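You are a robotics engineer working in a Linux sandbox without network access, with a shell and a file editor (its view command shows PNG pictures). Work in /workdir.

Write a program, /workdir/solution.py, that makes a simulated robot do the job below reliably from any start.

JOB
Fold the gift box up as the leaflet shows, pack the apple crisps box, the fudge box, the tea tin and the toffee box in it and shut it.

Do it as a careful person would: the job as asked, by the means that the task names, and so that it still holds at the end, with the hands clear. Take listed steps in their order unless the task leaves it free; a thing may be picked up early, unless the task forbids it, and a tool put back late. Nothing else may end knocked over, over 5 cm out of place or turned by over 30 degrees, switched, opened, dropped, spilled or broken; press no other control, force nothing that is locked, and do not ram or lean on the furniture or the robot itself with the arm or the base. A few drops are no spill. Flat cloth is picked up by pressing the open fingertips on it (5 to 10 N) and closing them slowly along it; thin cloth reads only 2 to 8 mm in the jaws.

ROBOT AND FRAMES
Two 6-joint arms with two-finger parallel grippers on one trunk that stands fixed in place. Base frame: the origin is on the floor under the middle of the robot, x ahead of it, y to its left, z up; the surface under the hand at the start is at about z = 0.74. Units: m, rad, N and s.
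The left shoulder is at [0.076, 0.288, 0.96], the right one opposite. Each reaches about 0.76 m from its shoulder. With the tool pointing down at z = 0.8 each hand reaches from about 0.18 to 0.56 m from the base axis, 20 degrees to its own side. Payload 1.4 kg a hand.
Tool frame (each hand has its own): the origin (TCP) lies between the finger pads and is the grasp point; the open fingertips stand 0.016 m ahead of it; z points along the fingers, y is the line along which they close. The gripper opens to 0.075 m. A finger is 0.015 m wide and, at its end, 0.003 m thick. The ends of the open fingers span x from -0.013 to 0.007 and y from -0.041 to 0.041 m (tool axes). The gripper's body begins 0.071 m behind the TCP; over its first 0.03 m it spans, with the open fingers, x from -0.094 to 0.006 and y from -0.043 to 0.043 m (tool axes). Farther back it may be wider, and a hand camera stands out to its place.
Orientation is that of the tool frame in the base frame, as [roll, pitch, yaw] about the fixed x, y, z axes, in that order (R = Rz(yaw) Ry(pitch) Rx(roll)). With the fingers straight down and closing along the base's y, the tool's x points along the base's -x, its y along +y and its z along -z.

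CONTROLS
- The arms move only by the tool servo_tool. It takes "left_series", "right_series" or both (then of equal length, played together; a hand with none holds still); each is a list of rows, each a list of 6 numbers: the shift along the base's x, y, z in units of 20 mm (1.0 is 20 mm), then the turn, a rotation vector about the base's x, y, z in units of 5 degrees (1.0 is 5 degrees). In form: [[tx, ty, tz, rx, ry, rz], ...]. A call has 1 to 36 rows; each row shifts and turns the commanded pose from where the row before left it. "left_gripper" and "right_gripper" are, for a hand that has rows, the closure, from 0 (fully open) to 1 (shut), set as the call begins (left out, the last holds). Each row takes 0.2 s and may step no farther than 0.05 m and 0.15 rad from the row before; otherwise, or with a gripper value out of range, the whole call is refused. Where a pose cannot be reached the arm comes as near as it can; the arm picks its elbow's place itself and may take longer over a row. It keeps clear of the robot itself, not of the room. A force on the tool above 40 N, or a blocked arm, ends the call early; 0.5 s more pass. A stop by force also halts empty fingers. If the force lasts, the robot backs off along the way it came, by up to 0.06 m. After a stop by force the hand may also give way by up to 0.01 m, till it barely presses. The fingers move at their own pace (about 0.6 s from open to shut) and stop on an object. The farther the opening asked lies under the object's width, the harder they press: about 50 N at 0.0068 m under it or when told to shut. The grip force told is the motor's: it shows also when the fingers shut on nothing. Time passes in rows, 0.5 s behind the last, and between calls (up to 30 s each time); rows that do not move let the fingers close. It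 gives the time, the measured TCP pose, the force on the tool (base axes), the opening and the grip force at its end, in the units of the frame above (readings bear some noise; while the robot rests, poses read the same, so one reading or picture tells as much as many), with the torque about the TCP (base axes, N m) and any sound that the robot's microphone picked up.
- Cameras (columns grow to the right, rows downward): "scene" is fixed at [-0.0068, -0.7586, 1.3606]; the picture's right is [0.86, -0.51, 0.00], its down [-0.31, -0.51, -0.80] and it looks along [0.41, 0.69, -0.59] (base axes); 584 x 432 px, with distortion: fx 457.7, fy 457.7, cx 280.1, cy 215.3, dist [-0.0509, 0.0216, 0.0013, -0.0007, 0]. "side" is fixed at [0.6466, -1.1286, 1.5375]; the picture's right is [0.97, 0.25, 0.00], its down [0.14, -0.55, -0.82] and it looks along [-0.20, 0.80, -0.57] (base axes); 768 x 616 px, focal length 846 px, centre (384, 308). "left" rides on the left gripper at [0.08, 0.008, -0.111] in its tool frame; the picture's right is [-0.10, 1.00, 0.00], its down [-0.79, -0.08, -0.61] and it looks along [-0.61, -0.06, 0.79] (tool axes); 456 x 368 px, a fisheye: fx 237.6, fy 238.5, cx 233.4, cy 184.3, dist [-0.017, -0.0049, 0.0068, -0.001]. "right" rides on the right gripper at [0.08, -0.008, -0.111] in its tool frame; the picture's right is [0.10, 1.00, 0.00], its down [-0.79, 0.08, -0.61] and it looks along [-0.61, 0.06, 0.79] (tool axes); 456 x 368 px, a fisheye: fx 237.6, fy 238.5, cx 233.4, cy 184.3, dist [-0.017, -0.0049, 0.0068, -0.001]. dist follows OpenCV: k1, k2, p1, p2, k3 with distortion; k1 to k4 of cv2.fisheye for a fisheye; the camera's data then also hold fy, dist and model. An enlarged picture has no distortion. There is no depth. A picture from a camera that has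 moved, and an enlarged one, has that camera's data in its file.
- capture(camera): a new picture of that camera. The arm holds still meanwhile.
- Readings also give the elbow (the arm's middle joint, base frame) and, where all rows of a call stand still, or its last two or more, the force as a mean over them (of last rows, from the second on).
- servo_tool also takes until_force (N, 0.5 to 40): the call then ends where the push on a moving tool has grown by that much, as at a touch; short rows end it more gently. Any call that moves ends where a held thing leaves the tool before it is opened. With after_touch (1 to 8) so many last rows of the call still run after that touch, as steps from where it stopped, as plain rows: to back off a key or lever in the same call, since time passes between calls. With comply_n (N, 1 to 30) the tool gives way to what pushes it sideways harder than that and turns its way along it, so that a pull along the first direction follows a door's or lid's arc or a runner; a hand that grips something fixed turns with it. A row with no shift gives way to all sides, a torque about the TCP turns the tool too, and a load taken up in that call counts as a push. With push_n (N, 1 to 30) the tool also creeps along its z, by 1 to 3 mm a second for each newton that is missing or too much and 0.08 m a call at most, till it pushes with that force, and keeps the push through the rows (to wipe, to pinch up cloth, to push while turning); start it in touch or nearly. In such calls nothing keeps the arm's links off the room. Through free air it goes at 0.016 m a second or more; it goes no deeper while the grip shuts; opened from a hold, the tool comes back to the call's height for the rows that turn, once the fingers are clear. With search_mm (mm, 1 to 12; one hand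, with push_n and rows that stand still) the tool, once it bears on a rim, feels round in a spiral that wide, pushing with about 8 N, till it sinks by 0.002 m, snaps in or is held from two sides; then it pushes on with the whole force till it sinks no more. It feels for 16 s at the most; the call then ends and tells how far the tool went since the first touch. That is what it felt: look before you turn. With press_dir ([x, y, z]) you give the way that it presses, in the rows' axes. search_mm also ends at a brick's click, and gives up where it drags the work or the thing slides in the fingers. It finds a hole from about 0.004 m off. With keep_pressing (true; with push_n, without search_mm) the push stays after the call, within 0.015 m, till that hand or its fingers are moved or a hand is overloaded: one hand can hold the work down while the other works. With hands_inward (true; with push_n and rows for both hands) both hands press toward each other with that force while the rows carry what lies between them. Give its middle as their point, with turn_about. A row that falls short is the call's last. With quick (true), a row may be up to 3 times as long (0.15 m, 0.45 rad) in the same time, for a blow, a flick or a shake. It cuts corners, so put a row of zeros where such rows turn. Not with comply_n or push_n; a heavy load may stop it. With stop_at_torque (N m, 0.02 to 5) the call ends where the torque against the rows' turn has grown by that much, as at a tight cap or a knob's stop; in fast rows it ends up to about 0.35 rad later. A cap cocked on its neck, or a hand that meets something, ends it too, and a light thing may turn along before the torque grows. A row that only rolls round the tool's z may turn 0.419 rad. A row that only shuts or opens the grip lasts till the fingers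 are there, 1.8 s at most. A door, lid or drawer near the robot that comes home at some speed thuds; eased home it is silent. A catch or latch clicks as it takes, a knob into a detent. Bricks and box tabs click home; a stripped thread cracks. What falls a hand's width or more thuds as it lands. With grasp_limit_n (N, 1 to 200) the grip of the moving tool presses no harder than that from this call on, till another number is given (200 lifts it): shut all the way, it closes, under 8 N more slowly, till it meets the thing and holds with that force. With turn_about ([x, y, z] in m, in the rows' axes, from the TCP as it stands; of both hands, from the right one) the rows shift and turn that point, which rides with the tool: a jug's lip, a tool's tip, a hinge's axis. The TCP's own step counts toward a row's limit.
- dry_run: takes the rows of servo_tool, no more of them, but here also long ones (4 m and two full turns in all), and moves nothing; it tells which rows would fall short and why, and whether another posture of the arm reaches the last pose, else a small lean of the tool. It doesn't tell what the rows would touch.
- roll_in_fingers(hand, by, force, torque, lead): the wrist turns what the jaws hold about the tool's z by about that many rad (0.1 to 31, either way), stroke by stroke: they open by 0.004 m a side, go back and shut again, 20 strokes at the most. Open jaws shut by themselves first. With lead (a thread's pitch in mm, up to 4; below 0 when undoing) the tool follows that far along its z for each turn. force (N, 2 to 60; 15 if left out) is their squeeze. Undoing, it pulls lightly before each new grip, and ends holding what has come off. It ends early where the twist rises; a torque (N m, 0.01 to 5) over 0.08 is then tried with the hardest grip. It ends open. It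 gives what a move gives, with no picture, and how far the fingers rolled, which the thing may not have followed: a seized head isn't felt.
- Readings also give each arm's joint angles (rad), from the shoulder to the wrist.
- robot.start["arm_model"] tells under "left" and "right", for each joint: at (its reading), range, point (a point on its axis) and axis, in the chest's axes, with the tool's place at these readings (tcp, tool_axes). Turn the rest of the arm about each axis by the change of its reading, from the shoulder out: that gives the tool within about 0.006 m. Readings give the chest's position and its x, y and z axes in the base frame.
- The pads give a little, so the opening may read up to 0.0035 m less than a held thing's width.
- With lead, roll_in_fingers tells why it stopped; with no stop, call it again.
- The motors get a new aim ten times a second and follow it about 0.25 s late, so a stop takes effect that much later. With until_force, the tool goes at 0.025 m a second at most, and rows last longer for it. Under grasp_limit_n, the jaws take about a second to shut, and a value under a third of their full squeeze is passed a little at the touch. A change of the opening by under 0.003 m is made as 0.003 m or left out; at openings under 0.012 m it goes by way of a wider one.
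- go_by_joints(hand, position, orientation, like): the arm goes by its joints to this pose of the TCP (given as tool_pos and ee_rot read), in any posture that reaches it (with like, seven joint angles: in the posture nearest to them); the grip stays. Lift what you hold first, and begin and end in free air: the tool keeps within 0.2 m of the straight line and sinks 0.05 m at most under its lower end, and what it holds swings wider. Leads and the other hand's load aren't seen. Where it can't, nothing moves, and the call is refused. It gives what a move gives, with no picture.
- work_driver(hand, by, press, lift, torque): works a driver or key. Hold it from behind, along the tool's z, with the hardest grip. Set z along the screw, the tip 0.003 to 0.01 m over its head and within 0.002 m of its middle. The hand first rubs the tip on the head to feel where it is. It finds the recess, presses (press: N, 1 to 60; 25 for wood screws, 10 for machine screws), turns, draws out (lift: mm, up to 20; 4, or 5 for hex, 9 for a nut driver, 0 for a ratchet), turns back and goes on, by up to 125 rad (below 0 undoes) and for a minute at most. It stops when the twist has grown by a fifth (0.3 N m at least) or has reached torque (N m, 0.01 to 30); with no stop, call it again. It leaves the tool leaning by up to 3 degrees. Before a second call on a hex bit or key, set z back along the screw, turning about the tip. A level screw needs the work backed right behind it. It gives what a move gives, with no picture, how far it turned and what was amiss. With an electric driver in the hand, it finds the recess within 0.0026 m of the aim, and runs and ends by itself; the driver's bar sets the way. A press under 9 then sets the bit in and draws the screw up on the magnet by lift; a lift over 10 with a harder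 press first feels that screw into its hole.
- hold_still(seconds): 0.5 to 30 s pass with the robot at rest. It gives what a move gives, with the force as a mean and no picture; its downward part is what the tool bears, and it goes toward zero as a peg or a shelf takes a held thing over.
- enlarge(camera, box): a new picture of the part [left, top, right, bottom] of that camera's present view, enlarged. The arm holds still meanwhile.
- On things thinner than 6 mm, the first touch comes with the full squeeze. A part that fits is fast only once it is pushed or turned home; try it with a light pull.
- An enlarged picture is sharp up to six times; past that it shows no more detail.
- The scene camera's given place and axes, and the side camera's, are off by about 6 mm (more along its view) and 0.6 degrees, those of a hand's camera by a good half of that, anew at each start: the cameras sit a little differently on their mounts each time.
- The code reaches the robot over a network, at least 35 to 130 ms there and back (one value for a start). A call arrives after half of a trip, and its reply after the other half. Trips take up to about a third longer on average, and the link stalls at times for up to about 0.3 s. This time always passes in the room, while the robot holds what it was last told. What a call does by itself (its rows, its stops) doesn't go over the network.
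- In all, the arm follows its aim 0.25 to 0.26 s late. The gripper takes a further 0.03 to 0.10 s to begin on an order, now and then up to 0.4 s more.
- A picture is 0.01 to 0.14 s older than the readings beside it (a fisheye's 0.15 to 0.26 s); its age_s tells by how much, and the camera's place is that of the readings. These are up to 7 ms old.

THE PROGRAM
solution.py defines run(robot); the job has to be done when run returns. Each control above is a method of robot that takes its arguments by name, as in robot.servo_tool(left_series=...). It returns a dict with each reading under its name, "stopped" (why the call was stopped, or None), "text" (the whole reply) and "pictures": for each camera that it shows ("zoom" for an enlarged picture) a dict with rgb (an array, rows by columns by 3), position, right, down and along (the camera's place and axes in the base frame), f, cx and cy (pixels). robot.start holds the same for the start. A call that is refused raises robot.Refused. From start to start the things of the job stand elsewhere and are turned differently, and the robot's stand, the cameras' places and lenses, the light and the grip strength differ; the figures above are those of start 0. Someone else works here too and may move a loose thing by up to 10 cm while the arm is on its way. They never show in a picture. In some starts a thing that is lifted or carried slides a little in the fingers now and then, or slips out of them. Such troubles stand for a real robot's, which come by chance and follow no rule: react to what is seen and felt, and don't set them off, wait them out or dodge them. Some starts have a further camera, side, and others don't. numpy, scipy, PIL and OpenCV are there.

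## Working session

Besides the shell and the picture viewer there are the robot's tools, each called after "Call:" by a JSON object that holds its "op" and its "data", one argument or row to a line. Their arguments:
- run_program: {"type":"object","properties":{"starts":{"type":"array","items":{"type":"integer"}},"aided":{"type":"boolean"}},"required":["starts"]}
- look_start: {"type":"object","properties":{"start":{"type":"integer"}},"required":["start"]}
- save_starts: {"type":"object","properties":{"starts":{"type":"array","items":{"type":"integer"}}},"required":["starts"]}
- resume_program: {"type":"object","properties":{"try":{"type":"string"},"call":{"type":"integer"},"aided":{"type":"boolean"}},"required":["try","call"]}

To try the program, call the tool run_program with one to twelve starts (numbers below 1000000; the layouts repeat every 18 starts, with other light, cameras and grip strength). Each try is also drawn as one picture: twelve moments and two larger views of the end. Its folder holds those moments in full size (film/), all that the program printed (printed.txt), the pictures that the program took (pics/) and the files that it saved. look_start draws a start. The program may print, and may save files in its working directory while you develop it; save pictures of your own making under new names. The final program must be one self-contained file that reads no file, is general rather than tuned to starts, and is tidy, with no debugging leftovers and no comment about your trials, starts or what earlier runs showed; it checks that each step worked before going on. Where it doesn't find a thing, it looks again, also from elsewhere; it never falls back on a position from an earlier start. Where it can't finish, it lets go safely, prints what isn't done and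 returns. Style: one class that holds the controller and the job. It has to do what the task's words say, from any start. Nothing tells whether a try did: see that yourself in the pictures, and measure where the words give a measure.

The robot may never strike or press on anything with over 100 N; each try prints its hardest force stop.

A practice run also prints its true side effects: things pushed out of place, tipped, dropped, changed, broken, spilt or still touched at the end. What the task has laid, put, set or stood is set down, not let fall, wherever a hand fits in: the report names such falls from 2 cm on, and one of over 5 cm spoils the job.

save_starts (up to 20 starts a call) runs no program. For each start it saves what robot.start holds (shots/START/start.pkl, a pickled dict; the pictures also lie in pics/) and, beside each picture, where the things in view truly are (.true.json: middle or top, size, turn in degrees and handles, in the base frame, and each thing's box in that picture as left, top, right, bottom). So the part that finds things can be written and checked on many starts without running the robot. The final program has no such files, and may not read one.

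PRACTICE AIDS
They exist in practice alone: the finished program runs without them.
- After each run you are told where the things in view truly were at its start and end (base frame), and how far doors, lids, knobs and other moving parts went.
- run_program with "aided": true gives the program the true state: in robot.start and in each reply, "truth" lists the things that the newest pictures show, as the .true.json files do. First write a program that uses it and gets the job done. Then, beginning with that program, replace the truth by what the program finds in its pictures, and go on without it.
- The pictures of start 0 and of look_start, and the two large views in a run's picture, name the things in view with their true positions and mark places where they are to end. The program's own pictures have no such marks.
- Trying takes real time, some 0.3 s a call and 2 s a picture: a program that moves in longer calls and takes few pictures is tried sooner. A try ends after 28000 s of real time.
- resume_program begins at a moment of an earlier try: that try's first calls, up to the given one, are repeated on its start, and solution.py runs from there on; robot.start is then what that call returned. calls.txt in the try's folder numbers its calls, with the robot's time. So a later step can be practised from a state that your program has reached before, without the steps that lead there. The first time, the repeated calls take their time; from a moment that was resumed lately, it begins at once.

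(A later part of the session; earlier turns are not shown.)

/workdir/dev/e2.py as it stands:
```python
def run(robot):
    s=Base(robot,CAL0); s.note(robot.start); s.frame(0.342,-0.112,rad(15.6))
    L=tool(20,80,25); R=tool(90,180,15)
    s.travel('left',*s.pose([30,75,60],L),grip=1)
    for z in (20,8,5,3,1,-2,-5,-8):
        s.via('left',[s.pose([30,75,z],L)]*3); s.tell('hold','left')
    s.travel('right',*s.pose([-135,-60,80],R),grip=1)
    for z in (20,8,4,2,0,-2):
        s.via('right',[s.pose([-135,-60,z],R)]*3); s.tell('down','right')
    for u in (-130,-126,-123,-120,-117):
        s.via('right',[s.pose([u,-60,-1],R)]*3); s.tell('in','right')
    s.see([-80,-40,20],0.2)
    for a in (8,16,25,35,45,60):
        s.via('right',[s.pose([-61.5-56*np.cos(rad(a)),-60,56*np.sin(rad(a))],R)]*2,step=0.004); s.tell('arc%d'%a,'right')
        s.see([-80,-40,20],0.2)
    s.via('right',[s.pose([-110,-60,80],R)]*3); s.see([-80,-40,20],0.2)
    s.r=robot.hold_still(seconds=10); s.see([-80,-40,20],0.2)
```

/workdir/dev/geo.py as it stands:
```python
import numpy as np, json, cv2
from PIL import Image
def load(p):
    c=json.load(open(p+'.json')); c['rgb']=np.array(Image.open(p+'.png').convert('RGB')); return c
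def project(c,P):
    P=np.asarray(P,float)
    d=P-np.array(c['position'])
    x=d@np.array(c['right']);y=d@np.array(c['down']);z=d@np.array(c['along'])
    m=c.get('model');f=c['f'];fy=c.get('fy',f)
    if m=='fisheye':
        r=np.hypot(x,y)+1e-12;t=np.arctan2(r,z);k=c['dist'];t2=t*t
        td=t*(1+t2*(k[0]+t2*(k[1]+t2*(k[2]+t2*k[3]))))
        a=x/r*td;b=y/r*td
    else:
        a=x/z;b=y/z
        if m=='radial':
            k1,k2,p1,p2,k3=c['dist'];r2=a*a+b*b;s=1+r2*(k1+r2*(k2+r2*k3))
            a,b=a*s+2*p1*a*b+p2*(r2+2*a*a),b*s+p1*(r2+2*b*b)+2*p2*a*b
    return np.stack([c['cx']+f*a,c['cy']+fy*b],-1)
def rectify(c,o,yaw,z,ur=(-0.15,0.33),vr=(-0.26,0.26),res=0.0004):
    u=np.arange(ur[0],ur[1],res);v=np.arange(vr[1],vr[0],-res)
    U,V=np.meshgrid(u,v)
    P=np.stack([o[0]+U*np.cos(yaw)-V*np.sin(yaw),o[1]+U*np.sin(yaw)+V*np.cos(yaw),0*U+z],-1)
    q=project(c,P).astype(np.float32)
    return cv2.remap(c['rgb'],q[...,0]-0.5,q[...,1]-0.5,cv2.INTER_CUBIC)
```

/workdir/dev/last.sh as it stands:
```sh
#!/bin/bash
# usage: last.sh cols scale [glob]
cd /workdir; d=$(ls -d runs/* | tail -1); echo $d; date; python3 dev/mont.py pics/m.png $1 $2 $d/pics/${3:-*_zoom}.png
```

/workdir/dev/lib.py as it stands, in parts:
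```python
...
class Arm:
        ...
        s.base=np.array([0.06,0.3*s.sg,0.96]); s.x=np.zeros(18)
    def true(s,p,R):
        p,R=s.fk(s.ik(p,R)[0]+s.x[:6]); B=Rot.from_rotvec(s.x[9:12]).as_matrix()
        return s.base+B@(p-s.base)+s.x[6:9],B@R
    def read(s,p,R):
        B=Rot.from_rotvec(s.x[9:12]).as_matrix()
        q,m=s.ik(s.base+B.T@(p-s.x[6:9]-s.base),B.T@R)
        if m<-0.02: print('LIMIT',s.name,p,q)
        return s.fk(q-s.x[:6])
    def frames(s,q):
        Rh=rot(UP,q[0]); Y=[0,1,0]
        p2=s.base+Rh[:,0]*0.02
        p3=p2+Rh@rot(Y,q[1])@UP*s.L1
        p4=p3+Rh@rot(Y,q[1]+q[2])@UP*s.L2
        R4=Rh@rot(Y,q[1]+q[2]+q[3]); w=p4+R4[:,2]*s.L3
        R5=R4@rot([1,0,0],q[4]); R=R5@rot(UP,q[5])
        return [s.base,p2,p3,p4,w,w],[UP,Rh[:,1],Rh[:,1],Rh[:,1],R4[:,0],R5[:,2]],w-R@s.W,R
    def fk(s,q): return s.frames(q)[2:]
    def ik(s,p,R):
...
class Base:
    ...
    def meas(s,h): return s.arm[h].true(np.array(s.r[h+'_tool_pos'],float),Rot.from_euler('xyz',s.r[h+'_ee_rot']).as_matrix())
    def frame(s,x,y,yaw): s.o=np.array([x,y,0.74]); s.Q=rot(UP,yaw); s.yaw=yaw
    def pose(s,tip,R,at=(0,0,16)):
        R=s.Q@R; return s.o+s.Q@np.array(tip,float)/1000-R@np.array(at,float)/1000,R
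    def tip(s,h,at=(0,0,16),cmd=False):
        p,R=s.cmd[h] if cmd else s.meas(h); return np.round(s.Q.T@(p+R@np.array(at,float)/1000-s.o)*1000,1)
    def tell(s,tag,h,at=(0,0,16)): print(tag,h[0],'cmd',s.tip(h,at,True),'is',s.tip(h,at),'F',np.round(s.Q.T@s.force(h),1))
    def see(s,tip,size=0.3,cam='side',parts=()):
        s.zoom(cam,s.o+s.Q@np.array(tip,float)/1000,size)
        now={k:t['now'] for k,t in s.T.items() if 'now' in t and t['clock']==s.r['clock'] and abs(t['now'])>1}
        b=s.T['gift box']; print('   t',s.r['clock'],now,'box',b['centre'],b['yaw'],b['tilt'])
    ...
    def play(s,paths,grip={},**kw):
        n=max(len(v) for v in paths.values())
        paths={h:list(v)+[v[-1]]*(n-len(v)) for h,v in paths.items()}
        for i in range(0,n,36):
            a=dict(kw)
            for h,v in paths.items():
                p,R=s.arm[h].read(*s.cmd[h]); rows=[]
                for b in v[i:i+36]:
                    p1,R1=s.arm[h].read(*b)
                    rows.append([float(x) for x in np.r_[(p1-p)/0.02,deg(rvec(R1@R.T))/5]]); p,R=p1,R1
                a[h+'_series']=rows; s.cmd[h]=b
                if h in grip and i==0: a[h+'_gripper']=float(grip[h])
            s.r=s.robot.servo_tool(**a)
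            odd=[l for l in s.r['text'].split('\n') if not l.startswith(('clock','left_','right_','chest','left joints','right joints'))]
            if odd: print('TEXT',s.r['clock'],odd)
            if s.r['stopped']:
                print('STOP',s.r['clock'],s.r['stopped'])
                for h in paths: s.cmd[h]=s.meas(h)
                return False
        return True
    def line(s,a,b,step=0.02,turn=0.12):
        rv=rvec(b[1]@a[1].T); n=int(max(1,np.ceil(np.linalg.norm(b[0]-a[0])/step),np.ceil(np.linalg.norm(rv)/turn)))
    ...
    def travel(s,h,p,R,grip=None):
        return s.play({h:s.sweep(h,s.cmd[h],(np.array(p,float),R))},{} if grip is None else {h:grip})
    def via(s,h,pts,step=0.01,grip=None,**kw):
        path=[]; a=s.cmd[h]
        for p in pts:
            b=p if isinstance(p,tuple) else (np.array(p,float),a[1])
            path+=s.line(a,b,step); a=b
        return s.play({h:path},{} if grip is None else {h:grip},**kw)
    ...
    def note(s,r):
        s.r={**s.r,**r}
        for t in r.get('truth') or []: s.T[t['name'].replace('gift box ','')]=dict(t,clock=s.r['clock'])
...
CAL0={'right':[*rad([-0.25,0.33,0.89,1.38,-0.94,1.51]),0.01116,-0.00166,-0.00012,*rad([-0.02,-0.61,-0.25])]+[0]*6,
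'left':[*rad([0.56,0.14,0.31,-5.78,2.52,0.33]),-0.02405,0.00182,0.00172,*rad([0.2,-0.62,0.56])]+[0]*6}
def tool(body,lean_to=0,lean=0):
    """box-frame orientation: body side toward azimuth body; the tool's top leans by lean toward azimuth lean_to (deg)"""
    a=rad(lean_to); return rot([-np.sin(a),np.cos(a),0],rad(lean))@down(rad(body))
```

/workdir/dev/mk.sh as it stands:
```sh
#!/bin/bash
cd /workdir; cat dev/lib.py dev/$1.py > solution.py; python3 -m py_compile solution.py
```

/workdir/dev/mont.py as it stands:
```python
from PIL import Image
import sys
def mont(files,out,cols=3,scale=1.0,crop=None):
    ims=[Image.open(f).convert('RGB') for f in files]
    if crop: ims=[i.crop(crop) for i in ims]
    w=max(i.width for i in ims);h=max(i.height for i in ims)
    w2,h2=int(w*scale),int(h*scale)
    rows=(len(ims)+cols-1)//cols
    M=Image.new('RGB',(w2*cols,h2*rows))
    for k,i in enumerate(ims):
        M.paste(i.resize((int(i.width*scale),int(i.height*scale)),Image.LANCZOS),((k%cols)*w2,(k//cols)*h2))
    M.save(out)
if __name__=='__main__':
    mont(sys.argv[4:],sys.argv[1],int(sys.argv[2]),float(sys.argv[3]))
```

View /workdir/pics/m.png

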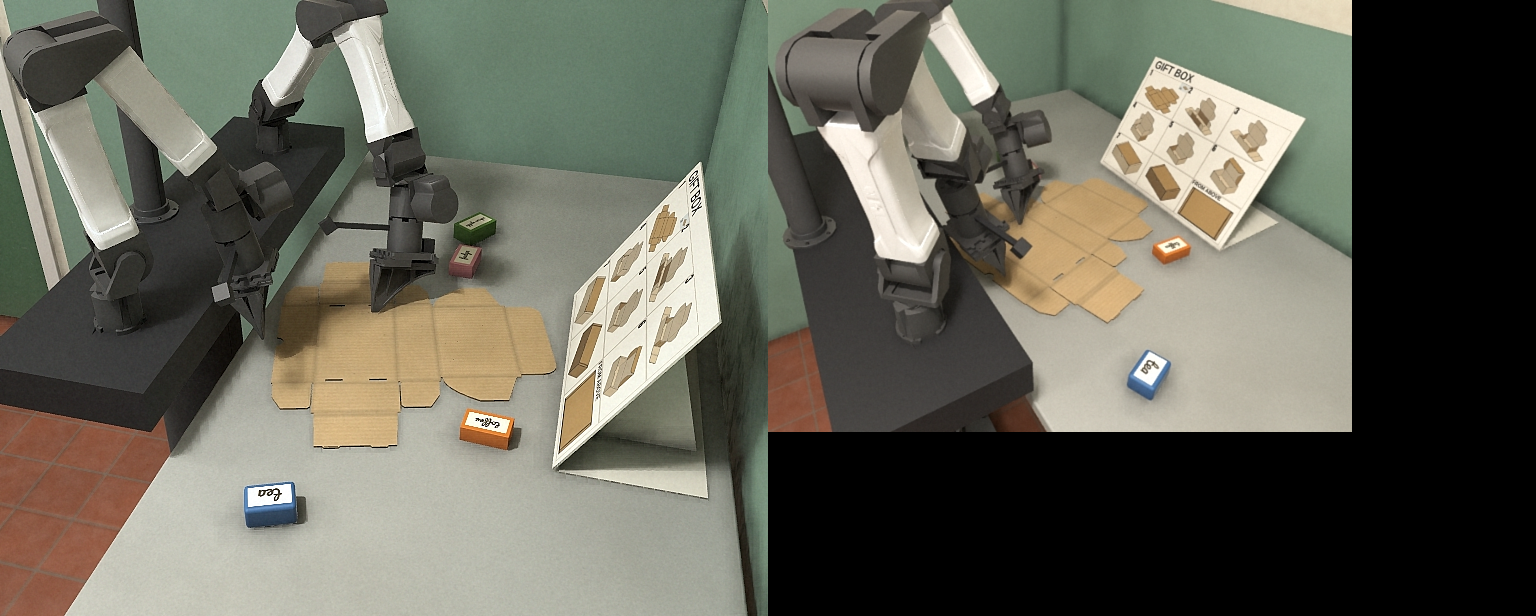

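```bash
cd /workdir; python3 - <<'E'
import sys; sys.path.insert(0,'dev')
from geo import *
from scipy.optimize import least_squares
a=load('runs/007_start0/pics/017_side'); b=load('runs/007_start0/pics/018_scene')
for pa,pb in (((152,410),(264,364)),((152,431),(265,392))):
    r=least_squares(lambda P:np.r_[project(a,P)-pa,project(b,P)-pb],[0.1,-0.4,0.9]);print(r.x,r.fun)
for pa,z in(((344,127),0.893),((234,117),0.893),((152,410),0.893),((0,378),0.893),((168,455),0.74),((64,615),0.74),((375,153),0.74),((553,467),0.74),((573,295),0.74)):
    r=least_squares(lambda P:project(a,[*P,z])-pa,[0.1,-0.4]);print(pa,r.x)
E
python3 - <<'E'
p='/workdir/dev/lib.py';t=open(p).read()
t=t.replace("""            if s.r['stopped']:
""","""            for h in paths:
                if h+' hand out of reach' in s.r['text']: s.cmd[h]=s.meas(h)
            if s.r['stopped']:
""")
open(p,'w').write(t)
E
sed -i 's/R=tool(90,180,15)/R=tool(90,180,0)/; s/-60,/-75,/g; s/(20,8,5,3,1,-2,-5,-8)/(20,5,-5,-20)/; s/(20,8,4,2,0,-2)/(20,4,0,-2)/; s/(-130,-126,-123,-120,-117)/(-128,-124,-120,-116,-112)/; s/56\*np/51*np/g; s/\[-80,-40,20\]/[-80,-70,20]/g' dev/e2.py; dev/mk.sh e2
```

```text
[ 0.16850449 -0.42440446  0.83006468] [ 0.26200069 -0.48965124  0.09612173  0.58564344]
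[ 0.16291472 -0.43303995  0.79309792] [-2.38224283  4.12430355 -0.79672485 -5.05034444]
(344, 127) [0.1903173  0.35551844]
(234, 117) [-0.03623734  0.3503749 ]
(152, 410) [ 0.21113601 -0.48789032]
(0, 378) [ 0.00819667 -0.48017006]
(168, 455) [ 0.16977542 -0.41219427]
(64, 615) [ 0.17003656 -0.6643787 ]
(375, 153) [0.19215288 0.58157878]
(553, 467) [ 0.6661276  -0.30904658]
(573, 295) [0.66413791 0.10660422]
```

Call:
{"op": "run_program", "data": {
  "starts": [0],
  "aided": true
}}

```text
start 0: the program ran to its end; ended at 43 s after 32 calls; force stops 0; side effects: gift box is still touched; picture: runs/008_start0/film.png
truly, at the start (base frame, m): gift box middle [0.342, -0.112, 0.741], turned -74.0 degrees; apple crisps box middle [0.467, 0.264, 0.755], turned 56.0 degrees; gift box inside top [0.346, -0.111, 0.743], turned -74.0 degrees; fudge box middle [0.469, 0.147, 0.753], turned 85.0 degrees; tea tin middle [0.338, -0.477, 0.756], turned -158.0 degrees; toffee box middle [0.572, -0.274, 0.752], turned 176.0 degrees; gift box left wall top middle [0.296, 0.052, 0.741], turned to 0.0 degrees (shut 90.0, open 0.0); gift box left inner wall middle [0.287, 0.085, 0.741], turned to 0.0 degrees (shut 90.0, open 0.0); gift box left outer wall middle [0.306, 0.018, 0.741], turned to 0.0 degrees (shut 90.0, open 0.0); gift box left back ear middle [0.396, 0.036, 0.741], turned to 0.0 degrees (shut 90.0, open 0.0); gift box left front ear middle [0.219, -0.014, 0.741], turned to -0.0 degrees (shut 90.0, open 0.0); gift box right front ear middle [0.287, -0.259, 0.741], turned to -0.0 degrees (shut 90.0, open 0.0); gift box right outer wall middle [0.378, -0.242, 0.741], turned to 0.0 degrees (shut 90.0, open 0.0); gift box left lid wing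 middle [0.489, 0.049, 0.741], turned to 0.0 degrees (shut 90.0, open 0.0); gift box right wall top middle [0.387, -0.275, 0.741], turned to 0.0 degrees (shut 90.0, open 0.0); gift box back wall middle [0.431, -0.087, 0.741], turned to -0.0 degrees (shut 90.0, open 0.0)
truly, at the end (base frame, m): gift box middle [0.347, -0.122, 0.741], turned -74.0 degrees; apple crisps box middle [0.467, 0.264, 0.755], turned 56.0 degrees; gift box inside top [0.35, -0.121, 0.743], turned -74.0 degrees; fudge box middle [0.469, 0.147, 0.753], turned 85.0 degrees; tea tin middle [0.338, -0.477, 0.756], turned -158.0 degrees; toffee box middle [0.572, -0.274, 0.752], turned 176.0 degrees; gift box left outer wall middle [0.309, 0.008, 0.742], turned to 0.0 degrees (shut 90.0, open 0.0); gift box left back ear middle [0.399, 0.026, 0.742], turned to 0.0 degrees (shut 90.0, open 0.0); gift box left wall top middle [0.299, 0.041, 0.742], turned to -0.0 degrees (shut 90.0, open 0.0); gift box back wall middle [0.436, -0.096, 0.741], turned to 0.0 degrees (shut 90.0, open 0.0); gift box right front ear middle [0.294, -0.27, 0.742], turned to 0.0 degrees (shut 90.0, open 0.0); gift box front wall middle [0.257, -0.147, 0.742], turned to 0.3 degrees (shut 90.0, open 0.0); gift box left inner wall middle [0.29, 0.074, 0.742], turned to -0.0 degrees (shut 90.0, open 0.0); gift box left front ear middle [0.223, -0.025, 0.742], turned to 0.0 degrees (shut 90.0, open 0.0); gift box left lid wing middle [0.493, 0.041, 0.742], turned to 0.0 degrees (shut 90.0, open 0.0); gift box right outer wall middle [0.384, -0.251, 0.742], turned to -0.0 degrees (shut 90.0, open 0.0)
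truly, parts that move: gift box left wall top turns from 90 (shut) to 0 (open) degrees: 0 at the start, 0 to 0 on the way, -0 at the end; gift box left inner wall turns from 90 (shut) to 0 (open) degrees: 0 at the start, 0 to 0 on the way, -0 at the end; gift box left outer wall turns from 90 (shut) to 0 (open) degrees: 0 at the start, 0 to 0 on the way, 0 at the end; gift box left back ear turns from 90 (shut) to 0 (open) degrees: 0 at the start, 0 to 0 on the way, 0 at the end; gift box left front ear turns from 90 (shut) to 0 (open) degrees: -0 at the start, -0 to -0 on the way, 0 at the end; gift box right front ear turns from 90 (shut) to 0 (open) degrees: -0 at the start, -0 to -0 on the way, 0 at the end; gift box right outer wall turns from 90 (shut) to 0 (open) degrees: 0 at the start, 0 to 0 on the way, -0 at the end; gift box left lid wing turns from 90 (shut) to 0 (open) degrees: 0 at the start, 0 to 0 on the way, 0 at the end
6  0.6  1.5]
hold l cmd [30. 75. -5.] is [30.5 71.9  4.4] F [-2.1  2.8  4.4]
hold l cmd [ 30.  75. -20.] is [31.9 64.6  3.9] F [-1.9  4.4  8.6]
TEXT 13.0 ["right hand out of reach, approached as far as the arm can: row 6 (row 6: the arm would meet the robot's body; short by 0.01 m and 0.0 rad)"]
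down r cmd [-133.7  -74.3   32.1] is [-133.7  -74.3   32.1] F [-0.5  1.1 -1.1]
TEXT 13.8 ["right hand out of reach, approached as far as the arm can: row 1 (row 1: the arm would meet the robot's body; short by 0.01 m and 0.0 rad)"]
down r cmd [-133.7  -74.3   32.1] is [-133.7  -74.3   32.1] F [ 0.4 -0.1  1.5]
TEXT 14.6 ["right hand out of reach, approached as far as the arm can: row 1 (row 1: the arm would meet the robot's body; short by 0.008 m and 0.0 rad)"]
down r cmd [-133.7  -74.3   32.1] is [-133.7  -74.3   32.1] F [-0.1  0.   1.4]
TEXT 15.4 ["right hand out of reach, approached as far as the arm can: row 1 (row 1: the arm would meet the robot's body; short by 0.008 m and 0.0 rad)"]
down r cmd [-133.7  -74.3   32.1] is [-133.7  -74.3   32.1] F [-0.5  0.   0.7]
TEXT 16.1 ["right hand out of reach, approached as far as the arm can: row 1 (row 1: the arm would meet the robot's body; short by 0.009 m and 0.0 rad)"]
in r cmd [-133.7  -74.3   32.1] is [-133.7  -74.3   32.1] F [-0.6  0.3  1.1]
in r cmd [-124.  -75.   -1.] is [-125.7  -75.4   -0.8] F [-1.7  0.2  4.3]
in r cmd [-120.  -75.   -1.] is [-124.3  -76.8   -0.8] F [-1.7 -0.4  0.9]
in r cmd [-116.  -75.   -1.] is [-124.   -77.    -0.9] F [-3.2  0.   3.7]
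in r cmd [-112.  -75.   -1.] is [-123.9  -77.3   -1.1] F [-3.6  1.   4.7]
   t 21.5 {} box [0.346, -0.121, 0.741] -74.0 0
arc8 r cmd [-112.   -75.     7.1] is [-116.4  -76.2    6.1] F [-0.1  0.7 -1.1]
   t 22.9 {} box [0.346, -0.122, 0.741] -74.0 0
arc16 r cmd [-110.5  -75.    14.1] is [-112.6  -76.2   11.8] F [ 0.5 -0.  -1.1]
   t 24.2 {} box [0.346, -0.122, 0.741] -74.0 0
arc25 r cmd [-107.7  -75.    21.6] is [-110.3  -76.4   18.2] F [-1.3  0.3 -0.5]
   t 25.7 {} box [0.346, -0.122, 0.741] -74.0 0
arc35 r cmd [-103.3  -75.    29.3] is [-106.3  -76.4   26.6] F [0.3 0.4 0.9]
   t 27.2 {} box [0.346, -0.122, 0.741] -74.0 0
arc45 r cmd [-97.6 -75.   36.1] is [-100.2  -76.1   34.6] F [ 0.1  0.4 -1.1]
   t 28.7 {} box [0.346, -0.122, 0.741] -74.0 0
arc60 r cmd [-87.  -75.   44.2] is [-87.7 -73.9  43. ] F [-1.7 -0.4  0. ]
   t 30.3 {} box [0.346, -0.122, 0.741] -74.0 0
   t 32.4 {} box [0.346, -0.122, 0.741] -74.0 0
   t 43.1 {} box [0.347, -0.122, 0.741] -74.0 0
```

```bash
cd /workdir; dev/last.sh 3 0.55
```

```text
runs/008_start0
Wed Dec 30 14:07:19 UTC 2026
```

View /workdir/pics/m.png

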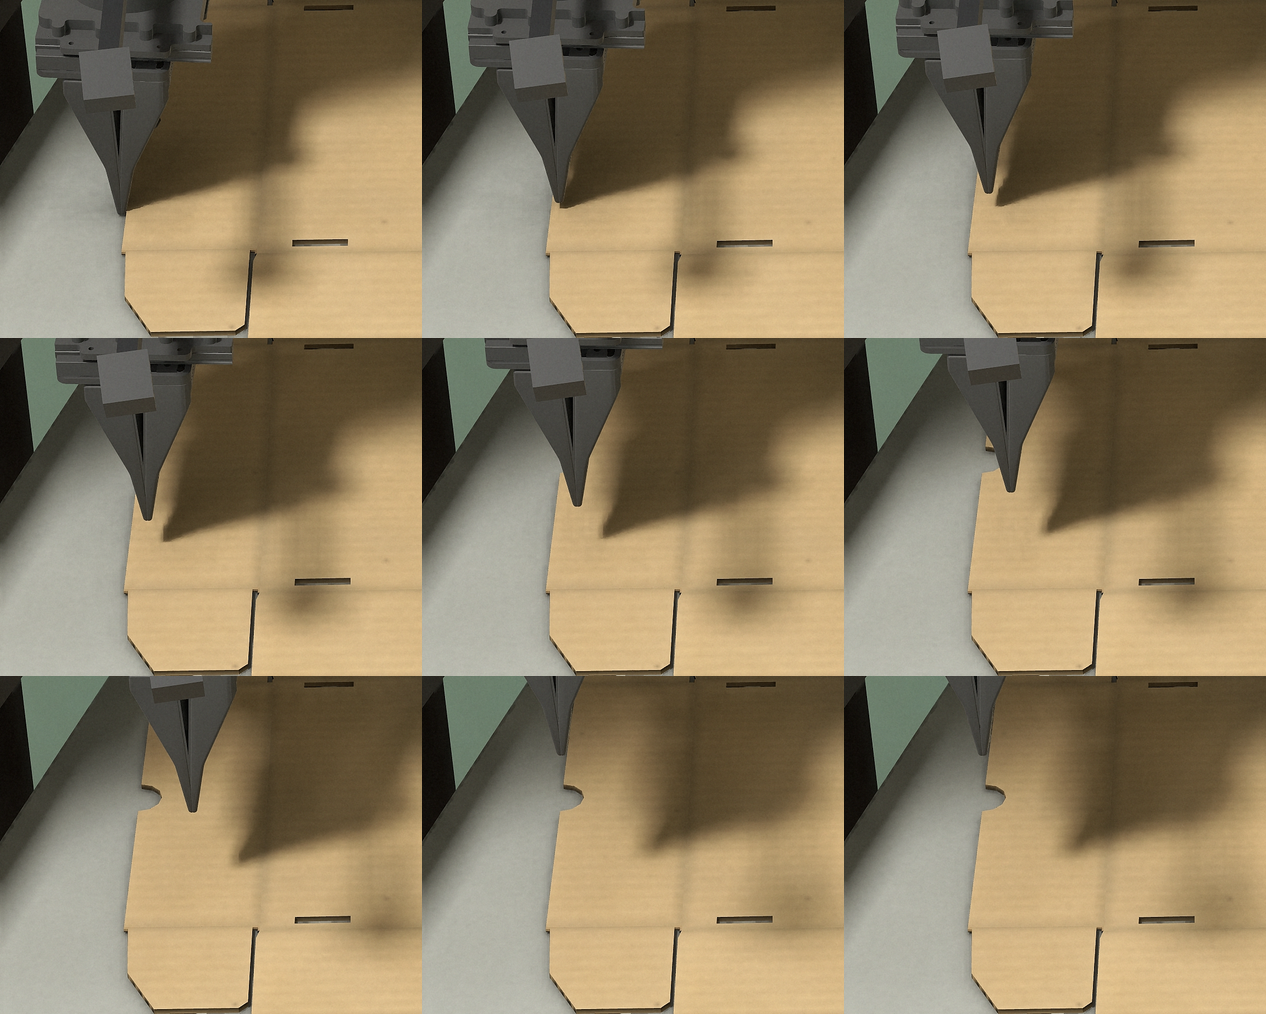

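```bash
cd /workdir
python3 - <<'E'
p='/workdir/dev/lib.py';t=open(p).read()
t=t.replace("""            odd=[""","""            s.log.append(dict(r={k:v for k,v in s.r.items() if k not in('text','pictures')},cmd={h:s.arm[h].read(*s.cmd[h]) for h in s.arm}))
            odd=[""")
t=t.replace("""    def true(s,p,R):""","""    K=np.array([80,80,80,10,10,10.])
    def jac(s,q,at):
        pts,ax,p,R=s.frames(q); c=p+R@at
        return np.array([np.r_[np.cross(a,c-b),a] for a,b in zip(ax,pts)]).T
    def loaded(s,pose,F,at):
        q=s.ik(*pose)[0]; return s.fk(q+s.jac(q,at)[:3].T@F/s.K)
    def true(s,p,R):""")
t=t.replace("""    def tip(s,h""","""    def push(s,h,tip,R,F,at=(0,0,16)): return s.arm[h].loaded(s.pose(tip,R,at),s.Q@np.array(F,float),np.array(at)/1000)
    def dump(s): pickle.dump(s.log,open('log.pkl','wb'))
    def tip(s,h""")
open(p,'w').write(t)
E
cat > dev/e4.py <<'E'
def run(robot):
    s=Base(robot,CAL0); s.note(robot.start); s.frame(0.342,-0.112,rad(15.6))
    L=tool(20,80,25)
    s.travel('left',*s.pose([30,75,60],L),grip=1)
    s.via('left',[s.pose([30,75,4],L)]*2)
    for f in (5,10,15):
        s.via('left',[s.push('left',[30,75,4],L,[0,0,-f])]*3); s.tell('hold','left')
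    R=tool(0,-90,60); at=np.array([0,39,16.]); at[1]*=-np.sign(R[2,1])
    s.travel('right',*s.pose([0,-250,60],R,at),grip=0)
    s.via('right',[s.pose([0,-250,3],R,at)]*3); s.tell('down','right',at)
    s.via('right',[s.push('right',[0,-250,1],R,[0,0,-2],at)]*3); s.tell('down','right',at)
    for v in (-240,-234,-228,-220,-212):
        s.via('right',[s.push('right',[0,v,1],R,[0,0,-2],at)]*3); s.tell('in','right',at)
    s.see([0,-200,20],0.2)
    for z in (6,12,25):
        s.via('right',[s.pose([0,-212,z],R,at)]*3,step=0.003); s.tell('up','right',at)
        s.see([0,-200,20],0.2)
    s.via('right',[s.pose([0,-270,30],R,at)]*2)
    R=tool(0,-90,4)
    s.travel('right',*s.pose([0,-245,50],R,at))
    s.via('right',[s.pose([0,-245,0],R,at)]*3); s.tell('down','right',at)
    s.via('right',[s.pose([0,-235,0],R,at)]+[s.push('right',[0,-235,0],R,[0,6,-1],at)]*3); s.tell('in','right',at)
    s.see([0,-200,20],0.2)
    for z in (6,14,28,45):
        s.via('right',[s.push('right',[0,-103-np.sqrt(132**2-z*z),z],R,[0,6,1],at)]*3,step=0.003); s.tell('up','right',at)
        s.see([0,-200,20],0.2)
    s.dump()
E
dev/mk.sh e4
```

```text
(no output)
```

Call:
{"op": "run_program", "data": {
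  "starts": [0],
  "aided": true
}}

```text
start 0: the program ran to its end; ended at 40 s after 33 calls; force stops 0; side effects: gift box is still touched; picture: runs/009_start0/film.png
truly, at the start (base frame, m): gift box middle [0.342, -0.112, 0.741], turned -74.0 degrees; apple crisps box middle [0.467, 0.264, 0.755], turned 56.0 degrees; gift box inside top [0.346, -0.111, 0.743], turned -74.0 degrees; fudge box middle [0.469, 0.147, 0.753], turned 85.0 degrees; tea tin middle [0.338, -0.477, 0.756], turned -158.0 degrees; toffee box middle [0.572, -0.274, 0.752], turned 176.0 degrees; gift box left wall top middle [0.296, 0.052, 0.741], turned to 0.0 degrees (shut 90.0, open 0.0); gift box left inner wall middle [0.287, 0.085, 0.741], turned to 0.0 degrees (shut 90.0, open 0.0); gift box left outer wall middle [0.306, 0.018, 0.741], turned to 0.0 degrees (shut 90.0, open 0.0); gift box left back ear middle [0.396, 0.036, 0.741], turned to 0.0 degrees (shut 90.0, open 0.0); gift box left front ear middle [0.219, -0.014, 0.741], turned to -0.0 degrees (shut 90.0, open 0.0); gift box right front ear middle [0.287, -0.259, 0.741], turned to -0.0 degrees (shut 90.0, open 0.0); gift box right outer wall middle [0.378, -0.242, 0.741], turned to 0.0 degrees (shut 90.0, open 0.0); gift box left lid wing middle [0.489, 0.049, 0.741], turned to 0.0 degrees (shut 90.0, open 0.0); gift box right wall top middle [0.387, -0.275, 0.741], turned to 0.0 degrees (shut 90.0, open 0.0); gift box back wall middle [0.431, -0.087, 0.741], turned to -0.0 degrees (shut 90.0, open 0.0)
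truly, at the end (base frame, m): gift box middle [0.336, -0.104, 0.741], turned -78.0 degrees; apple crisps box middle [0.467, 0.264, 0.755], turned 56.0 degrees; gift box inside top [0.34, -0.104, 0.743], turned -78.0 degrees; fudge box middle [0.469, 0.147, 0.753], turned 85.0 degrees; tea tin middle [0.338, -0.477, 0.756], turned -158.0 degrees; toffee box middle [0.572, -0.274, 0.752], turned 176.0 degrees; gift box left outer wall middle [0.307, 0.027, 0.742], turned to 0.0 degrees (shut 90.0, open 0.0); gift box left back ear middle [0.398, 0.04, 0.742], turned to 0.0 degrees (shut 90.0, open 0.0); gift box right outer wall middle [0.365, -0.236, 0.742], turned to 0.3 degrees (shut 90.0, open 0.0); gift box right wall top middle [0.373, -0.27, 0.742], turned to 0.7 degrees (shut 90.0, open 0.0); gift box left wall top middle [0.3, 0.061, 0.742], turned to -0.0 degrees (shut 90.0, open 0.0); gift box right inner wall middle [0.38, -0.304, 0.743], turned to 0.9 degrees (shut 90.0, open 0.0); gift box back wall middle [0.427, -0.084, 0.741], turned to 0.0 degrees (shut 90.0, open 0.0); gift box right back ear middle [0.453, -0.209, 0.742], turned to 0.0 degrees (shut 90.0, open 0.0); gift box right front ear middle [0.274, -0.249, 0.742], turned to 0.0 degrees (shut 90.0, open 0.0); gift box left inner wall middle [0.292, 0.095, 0.742], turned to -0.0 degrees (shut 90.0, open 0.0)
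truly, parts that move: gift box left wall top turns from 90 (shut) to 0 (open) degrees: 0 at the start, 0 to 0 on the way, -0 at the end; gift box left inner wall turns from 90 (shut) to 0 (open) degrees: 0 at the start, 0 to 0 on the way, -0 at the end; gift box left outer wall turns from 90 (shut) to 0 (open) degrees: 0 at the start, 0 to 0 on the way, 0 at the end; gift box left back ear turns from 90 (shut) to 0 (open) degrees: 0 at the start, 0 to 0 on the way, 0 at the end; gift box left front ear turns from 90 (shut) to 0 (open) degrees: -0 at the start, -0 to -0 on the way, 0 at the end; gift box right front ear turns from 90 (shut) to 0 (open) degrees: -0 at the start, -0 to -0 on the way, 0 at the end; gift box right outer wall turns from 90 (shut) to 0 (open) degrees: 0 at the start, 0 to 0.3 on the way, 0.3 at the end; gift box left lid wing turns from 90 (shut) to 0 (open) degrees: 0 at the start, 0 to 0 on the way, 0 at the end
 7: joint 4 at its end (1 is at the shoulder); short by 0.003 m and 0.017 rad)']
up r cmd [  -2.5 -224.5    1. ] is [  -2.5 -224.5    1. ] F [-0.4 -9.   2.3]
   t 23.7 {} box [0.336, -0.106, 0.741] -77.0 0
LIMIT right [ 0.3973 -0.3132  0.8014] [-0.3209  1.1668  0.9374  1.8031 -0.7896 -0.9313]
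LIMIT right [ 0.3974 -0.312   0.8041] [-0.3191  1.1654  0.9341  1.8139 -0.794  -0.9308]
LIMIT right [ 0.3975 -0.3108  0.8068] [-0.3172  1.164   0.9308  1.8247 -0.7984 -0.9303]
LIMIT right [ 0.3975 -0.3108  0.8068] [-0.3172  1.164   0.9308  1.8247 -0.7984 -0.9303]
LIMIT right [ 0.3975 -0.3108  0.8068] [-0.3172  1.164   0.9308  1.8247 -0.7984 -0.9303]
LIMIT right [ 0.3975 -0.3108  0.8068] [-0.3172  1.164   0.9308  1.8247 -0.7984 -0.9303]
TEXT 25.0 ['right hand out of reach, approached as far as the arm can: row 3 (row 3: joint 4 at its end (1 is at the shoulder); short by 0.004 m and 0.017 rad)']
up r cmd [  -2.8 -222.6    1.4] is [  -2.8 -222.6    1.4] F [ -1.5 -10.4   0. ]
   t 25.0 {} box [0.336, -0.105, 0.741] -78.0 0
LIMIT right [ 0.4014 -0.3355  0.7924] [-0.3621  1.2177  0.8505  1.8372 -0.7484 -0.9682]
LIMIT right [ 0.4043 -0.3433  0.7973] [-0.3775  1.2471  0.7791  1.9006 -0.7421 -0.9846]
LIMIT right [ 0.4072 -0.3511  0.8021] [-0.3924  1.2802  0.7004  1.967  -0.7358 -1.0002]
LIMIT right [ 0.4102 -0.3588  0.8069] [-0.4069  1.3184  0.6115  2.0379 -0.7294 -1.0149]
LIMIT right [ 0.4131 -0.3666  0.8118] [-0.421   1.3643  0.5072  2.1159 -0.7231 -1.0289]
LIMIT right [ 0.4131 -0.3666  0.8118] [-0.421   1.3643  0.5072  2.1159 -0.7231 -1.0289]
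LIMIT right [ 0.4131 -0.3666  0.8118] [-0.421   1.3643  0.5072  2.1159 -0.7231 -1.0289]
TEXT 25.8 ['right hand out of reach, approached as far as the arm can: row 1 (row 1: joint 4 at its end (1 is at the shoulder); short by 0.008 m and 0.017 rad)']
down r cmd [  -0. -245.    0.] is [  -2.4 -212.7   13.6] F [-0.8  0.2  0.6]
in r cmd [  -8.8 -202.    -5.3] is [ -11.  -169.1    9.2] F [0.1 0.2 0.9]
   t 32.4 {} box [0.336, -0.104, 0.741] -78.0 0
up r cmd [  -7.5 -203.6    4.3] is [ -12.8 -168.    15.5] F [-0.7 -0.3 -0.5]
   t 34.3 {} box [0.336, -0.104, 0.741] -78.0 0
up r cmd [  -7.4 -203.    12.4] is [ -12.7 -168.4   22.4] F [-0.5  0.3 -0.7]
   t 36.0 {} box [0.336, -0.104, 0.741] -78.0 0
up r cmd [  -7.1 -200.9   26.5] is [ -13.5 -166.3   36.9] F [ 0.3 -0.1 -1.6]
   t 38.0 {} box [0.336, -0.104, 0.741] -78.0 0
up r cmd [  -6.6 -196.3   43.7] is [ -12.1 -161.5   54.6] F [ 1.2 -0.5 -1.5]
   t 40.3 {} box [0.336, -0.104, 0.741] -78.0 0
```

```bash
cd /workdir; dev/last.sh 3 0.55;  head -4 $(ls -d runs/* | tail -1)/printed.txt
```

```text
runs/009_start0
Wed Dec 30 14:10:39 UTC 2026
hold l cmd [ 25.1  93.5 -15.3] is [30.2 76.5  3.4] F [-1.   0.7  5.6]
hold l cmd [ 19.5 113.1 -33. ] is [30.2 77.5  2.7] F [-0.8 -0.   8.7]
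hold l cmd [ 13.4 133.7 -49. ] is [30.9 79.2  2. ] F [-0.2 -1.1 13.8]
UNREACH right [ 0.4077 -0.3474  0.8418] [-0.385   1.2718  0.548   2.1355 -0.7555 -0.9959] -0.3594964179163582
```

View /workdir/pics/m.png

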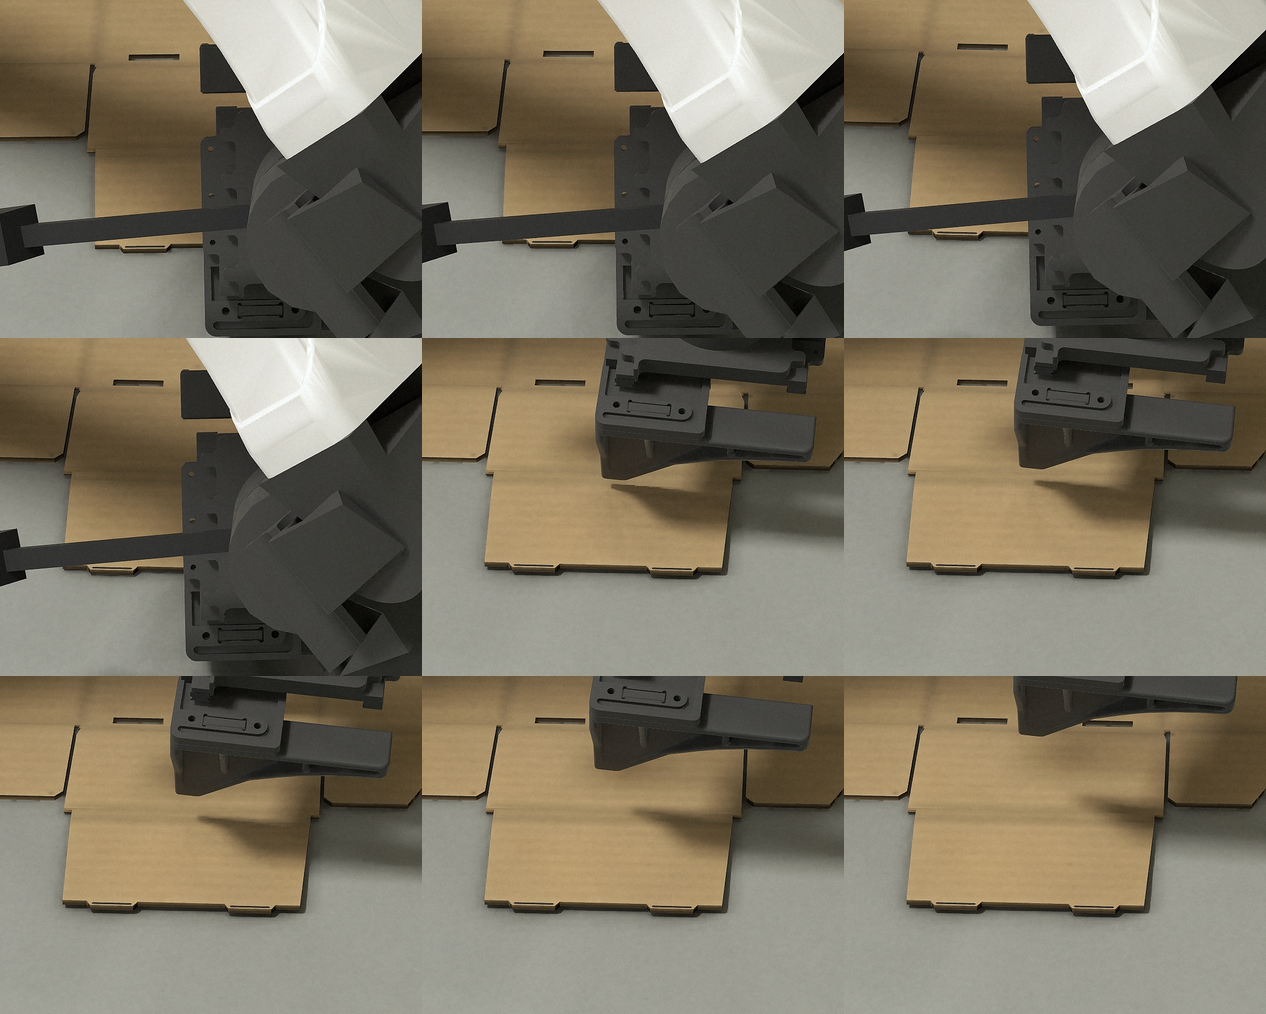

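```bash
cd /workdir
cat > dev/e5.py <<'E'
def run(robot):
    s=Base(robot,CAL0); s.note(robot.start); s.frame(0.342,-0.112,rad(15.6))
    L=tool(20,90,25)
    s.travel('left',*s.pose([0,60,60],L),grip=1)
    s.via('left',[s.pose([0,60,4],L)]*2+[s.push('left',[0,60,4],L,[0,-2,-15])]*3); s.tell('hold','left')
    R=tool(0,-90,5); at=np.array([0,39,16.]); at[1]*=-np.sign(R[2,1])
    s.travel('right',*s.pose([0,-245,50],R,at),grip=0)
    s.via('right',[s.pose([0,-245,2],R,at)]*2+[s.push('right',[0,-245,0],R,[0,0,-1],at)]*2); s.tell('down','right',at)
    s.via('right',[s.push('right',[0,-235,0],R,[0,0,-1],at)]+[s.push('right',[0,-235,0],R,[0,6,-1],at)]*3); s.tell('in','right',at)
    s.see([0,-200,20],0.2)
    for z in (3,8,14,22,32,45):
        s.via('right',[s.push('right',[0,-103-np.sqrt(132**2-z*z),z],R,[0,6,1],at)]*3,step=0.003); s.tell('up','right',at)
        s.see([0,-200,20],0.2)
    s.via('right',[s.pose([0,-260,70],R,at)]*3); s.see([0,-200,20],0.2)
    s.dump()
E
dev/mk.sh e5
```

```text
(no output)
```

Call:
{"op": "run_program", "data": {
  "starts": [0],
  "aided": true
}}

```text
start 0: the program ran to its end; ended at 25 s after 20 calls; force stops 0; side effects: gift box is still touched; picture: runs/010_start0/film.png
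truly, at the start (base frame, m): gift box middle [0.342, -0.112, 0.741], turned -74.0 degrees; apple crisps box middle [0.467, 0.264, 0.755], turned 56.0 degrees; gift box inside top [0.346, -0.111, 0.743], turned -74.0 degrees; fudge box middle [0.469, 0.147, 0.753], turned 85.0 degrees; tea tin middle [0.338, -0.477, 0.756], turned -158.0 degrees; toffee box middle [0.572, -0.274, 0.752], turned 176.0 degrees; gift box left wall top middle [0.296, 0.052, 0.741], turned to 0.0 degrees (shut 90.0, open 0.0); gift box left inner wall middle [0.287, 0.085, 0.741], turned to 0.0 degrees (shut 90.0, open 0.0); gift box left outer wall middle [0.306, 0.018, 0.741], turned to 0.0 degrees (shut 90.0, open 0.0); gift box left back ear middle [0.396, 0.036, 0.741], turned to 0.0 degrees (shut 90.0, open 0.0); gift box left front ear middle [0.219, -0.014, 0.741], turned to -0.0 degrees (shut 90.0, open 0.0); gift box right front ear middle [0.287, -0.259, 0.741], turned to -0.0 degrees (shut 90.0, open 0.0); gift box right outer wall middle [0.378, -0.242, 0.741], turned to 0.0 degrees (shut 90.0, open 0.0); gift box left lid wing middle [0.489, 0.049, 0.741], turned to 0.0 degrees (shut 90.0, open 0.0); gift box right wall top middle [0.387, -0.275, 0.741], turned to 0.0 degrees (shut 90.0, open 0.0); gift box back wall middle [0.431, -0.087, 0.741], turned to -0.0 degrees (shut 90.0, open 0.0)
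truly, at the end (base frame, m): gift box middle [0.342, -0.112, 0.741], turned -74.0 degrees; apple crisps box middle [0.467, 0.264, 0.755], turned 56.0 degrees; gift box inside top [0.346, -0.111, 0.743], turned -74.0 degrees; fudge box middle [0.469, 0.147, 0.753], turned 85.0 degrees; tea tin middle [0.338, -0.477, 0.756], turned -158.0 degrees; toffee box middle [0.572, -0.274, 0.752], turned 176.0 degrees; gift box left outer wall middle [0.306, 0.018, 0.742], turned to 0.0 degrees (shut 90.0, open 0.0); gift box right inner wall middle [0.396, -0.308, 0.743], turned to 0.3 degrees (shut 90.0, open 0.0); gift box right wall top middle [0.387, -0.275, 0.742], turned to 0.1 degrees (shut 90.0, open 0.0); gift box left wall top middle [0.296, 0.052, 0.742], turned to -0.0 degrees (shut 90.0, open 0.0); gift box left back ear middle [0.396, 0.036, 0.742], turned to 0.0 degrees (shut 90.0, open 0.0); gift box left front ear middle [0.219, -0.013, 0.742], turned to 0.0 degrees (shut 90.0, open 0.0); gift box back wall middle [0.431, -0.087, 0.741], turned to -0.0 degrees (shut 90.0, open 0.0); gift box front wall middle [0.252, -0.137, 0.742], turned to 0.0 degrees (shut 90.0, open 0.0); gift box right outer wall middle [0.378, -0.242, 0.742], turned to 0.5 degrees (shut 90.0, open 0.0); gift box left inner wall middle [0.287, 0.085, 0.742], turned to -0.0 degrees (shut 90.0, open 0.0)
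truly, parts that move: gift box left wall top turns from 90 (shut) to 0 (open) degrees: 0 at the start, 0 to 0 on the way, -0 at the end; gift box left inner wall turns from 90 (shut) to 0 (open) degrees: 0 at the start, 0 to 0 on the way, -0 at the end; gift box left outer wall turns from 90 (shut) to 0 (open) degrees: 0 at the start, 0 to 0 on the way, 0 at the end; gift box left back ear turns from 90 (shut) to 0 (open) degrees: 0 at the start, 0 to 0 on the way, 0 at the end; gift box left front ear turns from 90 (shut) to 0 (open) degrees: -0 at the start, -0 to -0 on the way, 0 at the end; gift box right front ear turns from 90 (shut) to 0 (open) degrees: -0 at the start, -0 to -0 on the way, -0 at the end; gift box right outer wall turns from 90 (shut) to 0 (open) degrees: 0 at the start, 0 to 8.9 on the way, 0.5 at the end; gift box left lid wing turns from 90 (shut) to 0 (open) degrees: 0 at the start, 0 to 0 on the way, 0 at the end
hold l cmd [-14.2 113.5 -45.2] is [ 1.6 63.   1.7] F [-1.2  3.1 14.3]
down r cmd [  -0.5 -244.2   -1.9] is [  -0.1 -245.6    0.5] F [ 0.5 -0.1  0.9]
in r cmd [  -9.  -201.7   -4.9] is [  -0.6 -232.8   -0.8] F [-1.5 -5.9  0.8]
   t 11.9 {} box [0.342, -0.112, 0.741] -74.0 0
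up r cmd [  -7.9 -203.3    1.7] is [  -0.6 -233.2    1.1] F [-1.2 -5.5 -0.9]
   t 13.6 {} box [0.342, -0.112, 0.741] -74.0 0
up r cmd [  -7.8 -203.2    6.7] is [  -0.6 -233.     5.3] F [-0.1 -5.5 -1.1]
   t 15.1 {'right outer wall': 2.1} box [0.342, -0.112, 0.741] -74.0 0
up r cmd [  -7.7 -202.7   12.7] is [  -0.5 -232.3   13.1] F [ 0.1 -5.7 -0.7]
   t 16.8 {'right outer wall': 3.2, 'right wall top': 3.0, 'right inner wall': 2.7} box [0.342, -0.112, 0.741] -74.0 0
up r cmd [  -7.5 -201.7   20.8] is [  -0.5 -231.1   21.3] F [ 0.3 -5.7 -0.9]
   t 18.4 {'right outer wall': 4.9, 'right wall top': 5.0, 'right inner wall': 4.7} box [0.342, -0.112, 0.741] -74.0 0
up r cmd [  -7.2 -199.7   30.9] is [  -0.4 -228.7   30.6] F [ 0.2 -4.7 -0.4]
   t 20.3 {'right outer wall': 6.8, 'right wall top': 7.5, 'right inner wall': 7.1} box [0.342, -0.112, 0.741] -74.0 0
up r cmd [  -6.8 -196.    44. ] is [  -0.5 -223.1   44.4] F [-0.2 -4.8 -0.1]
   t 22.4 {'right outer wall': 8.9, 'right wall top': 12.3, 'right inner wall': 11.6} box [0.342, -0.112, 0.741] -74.0 0
   t 24.9 {} box [0.342, -0.112, 0.741] -74.0 0
```

```bash
cd /workdir; dev/last.sh 4 0.45
```

```text
runs/010_start0
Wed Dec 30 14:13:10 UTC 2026
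```

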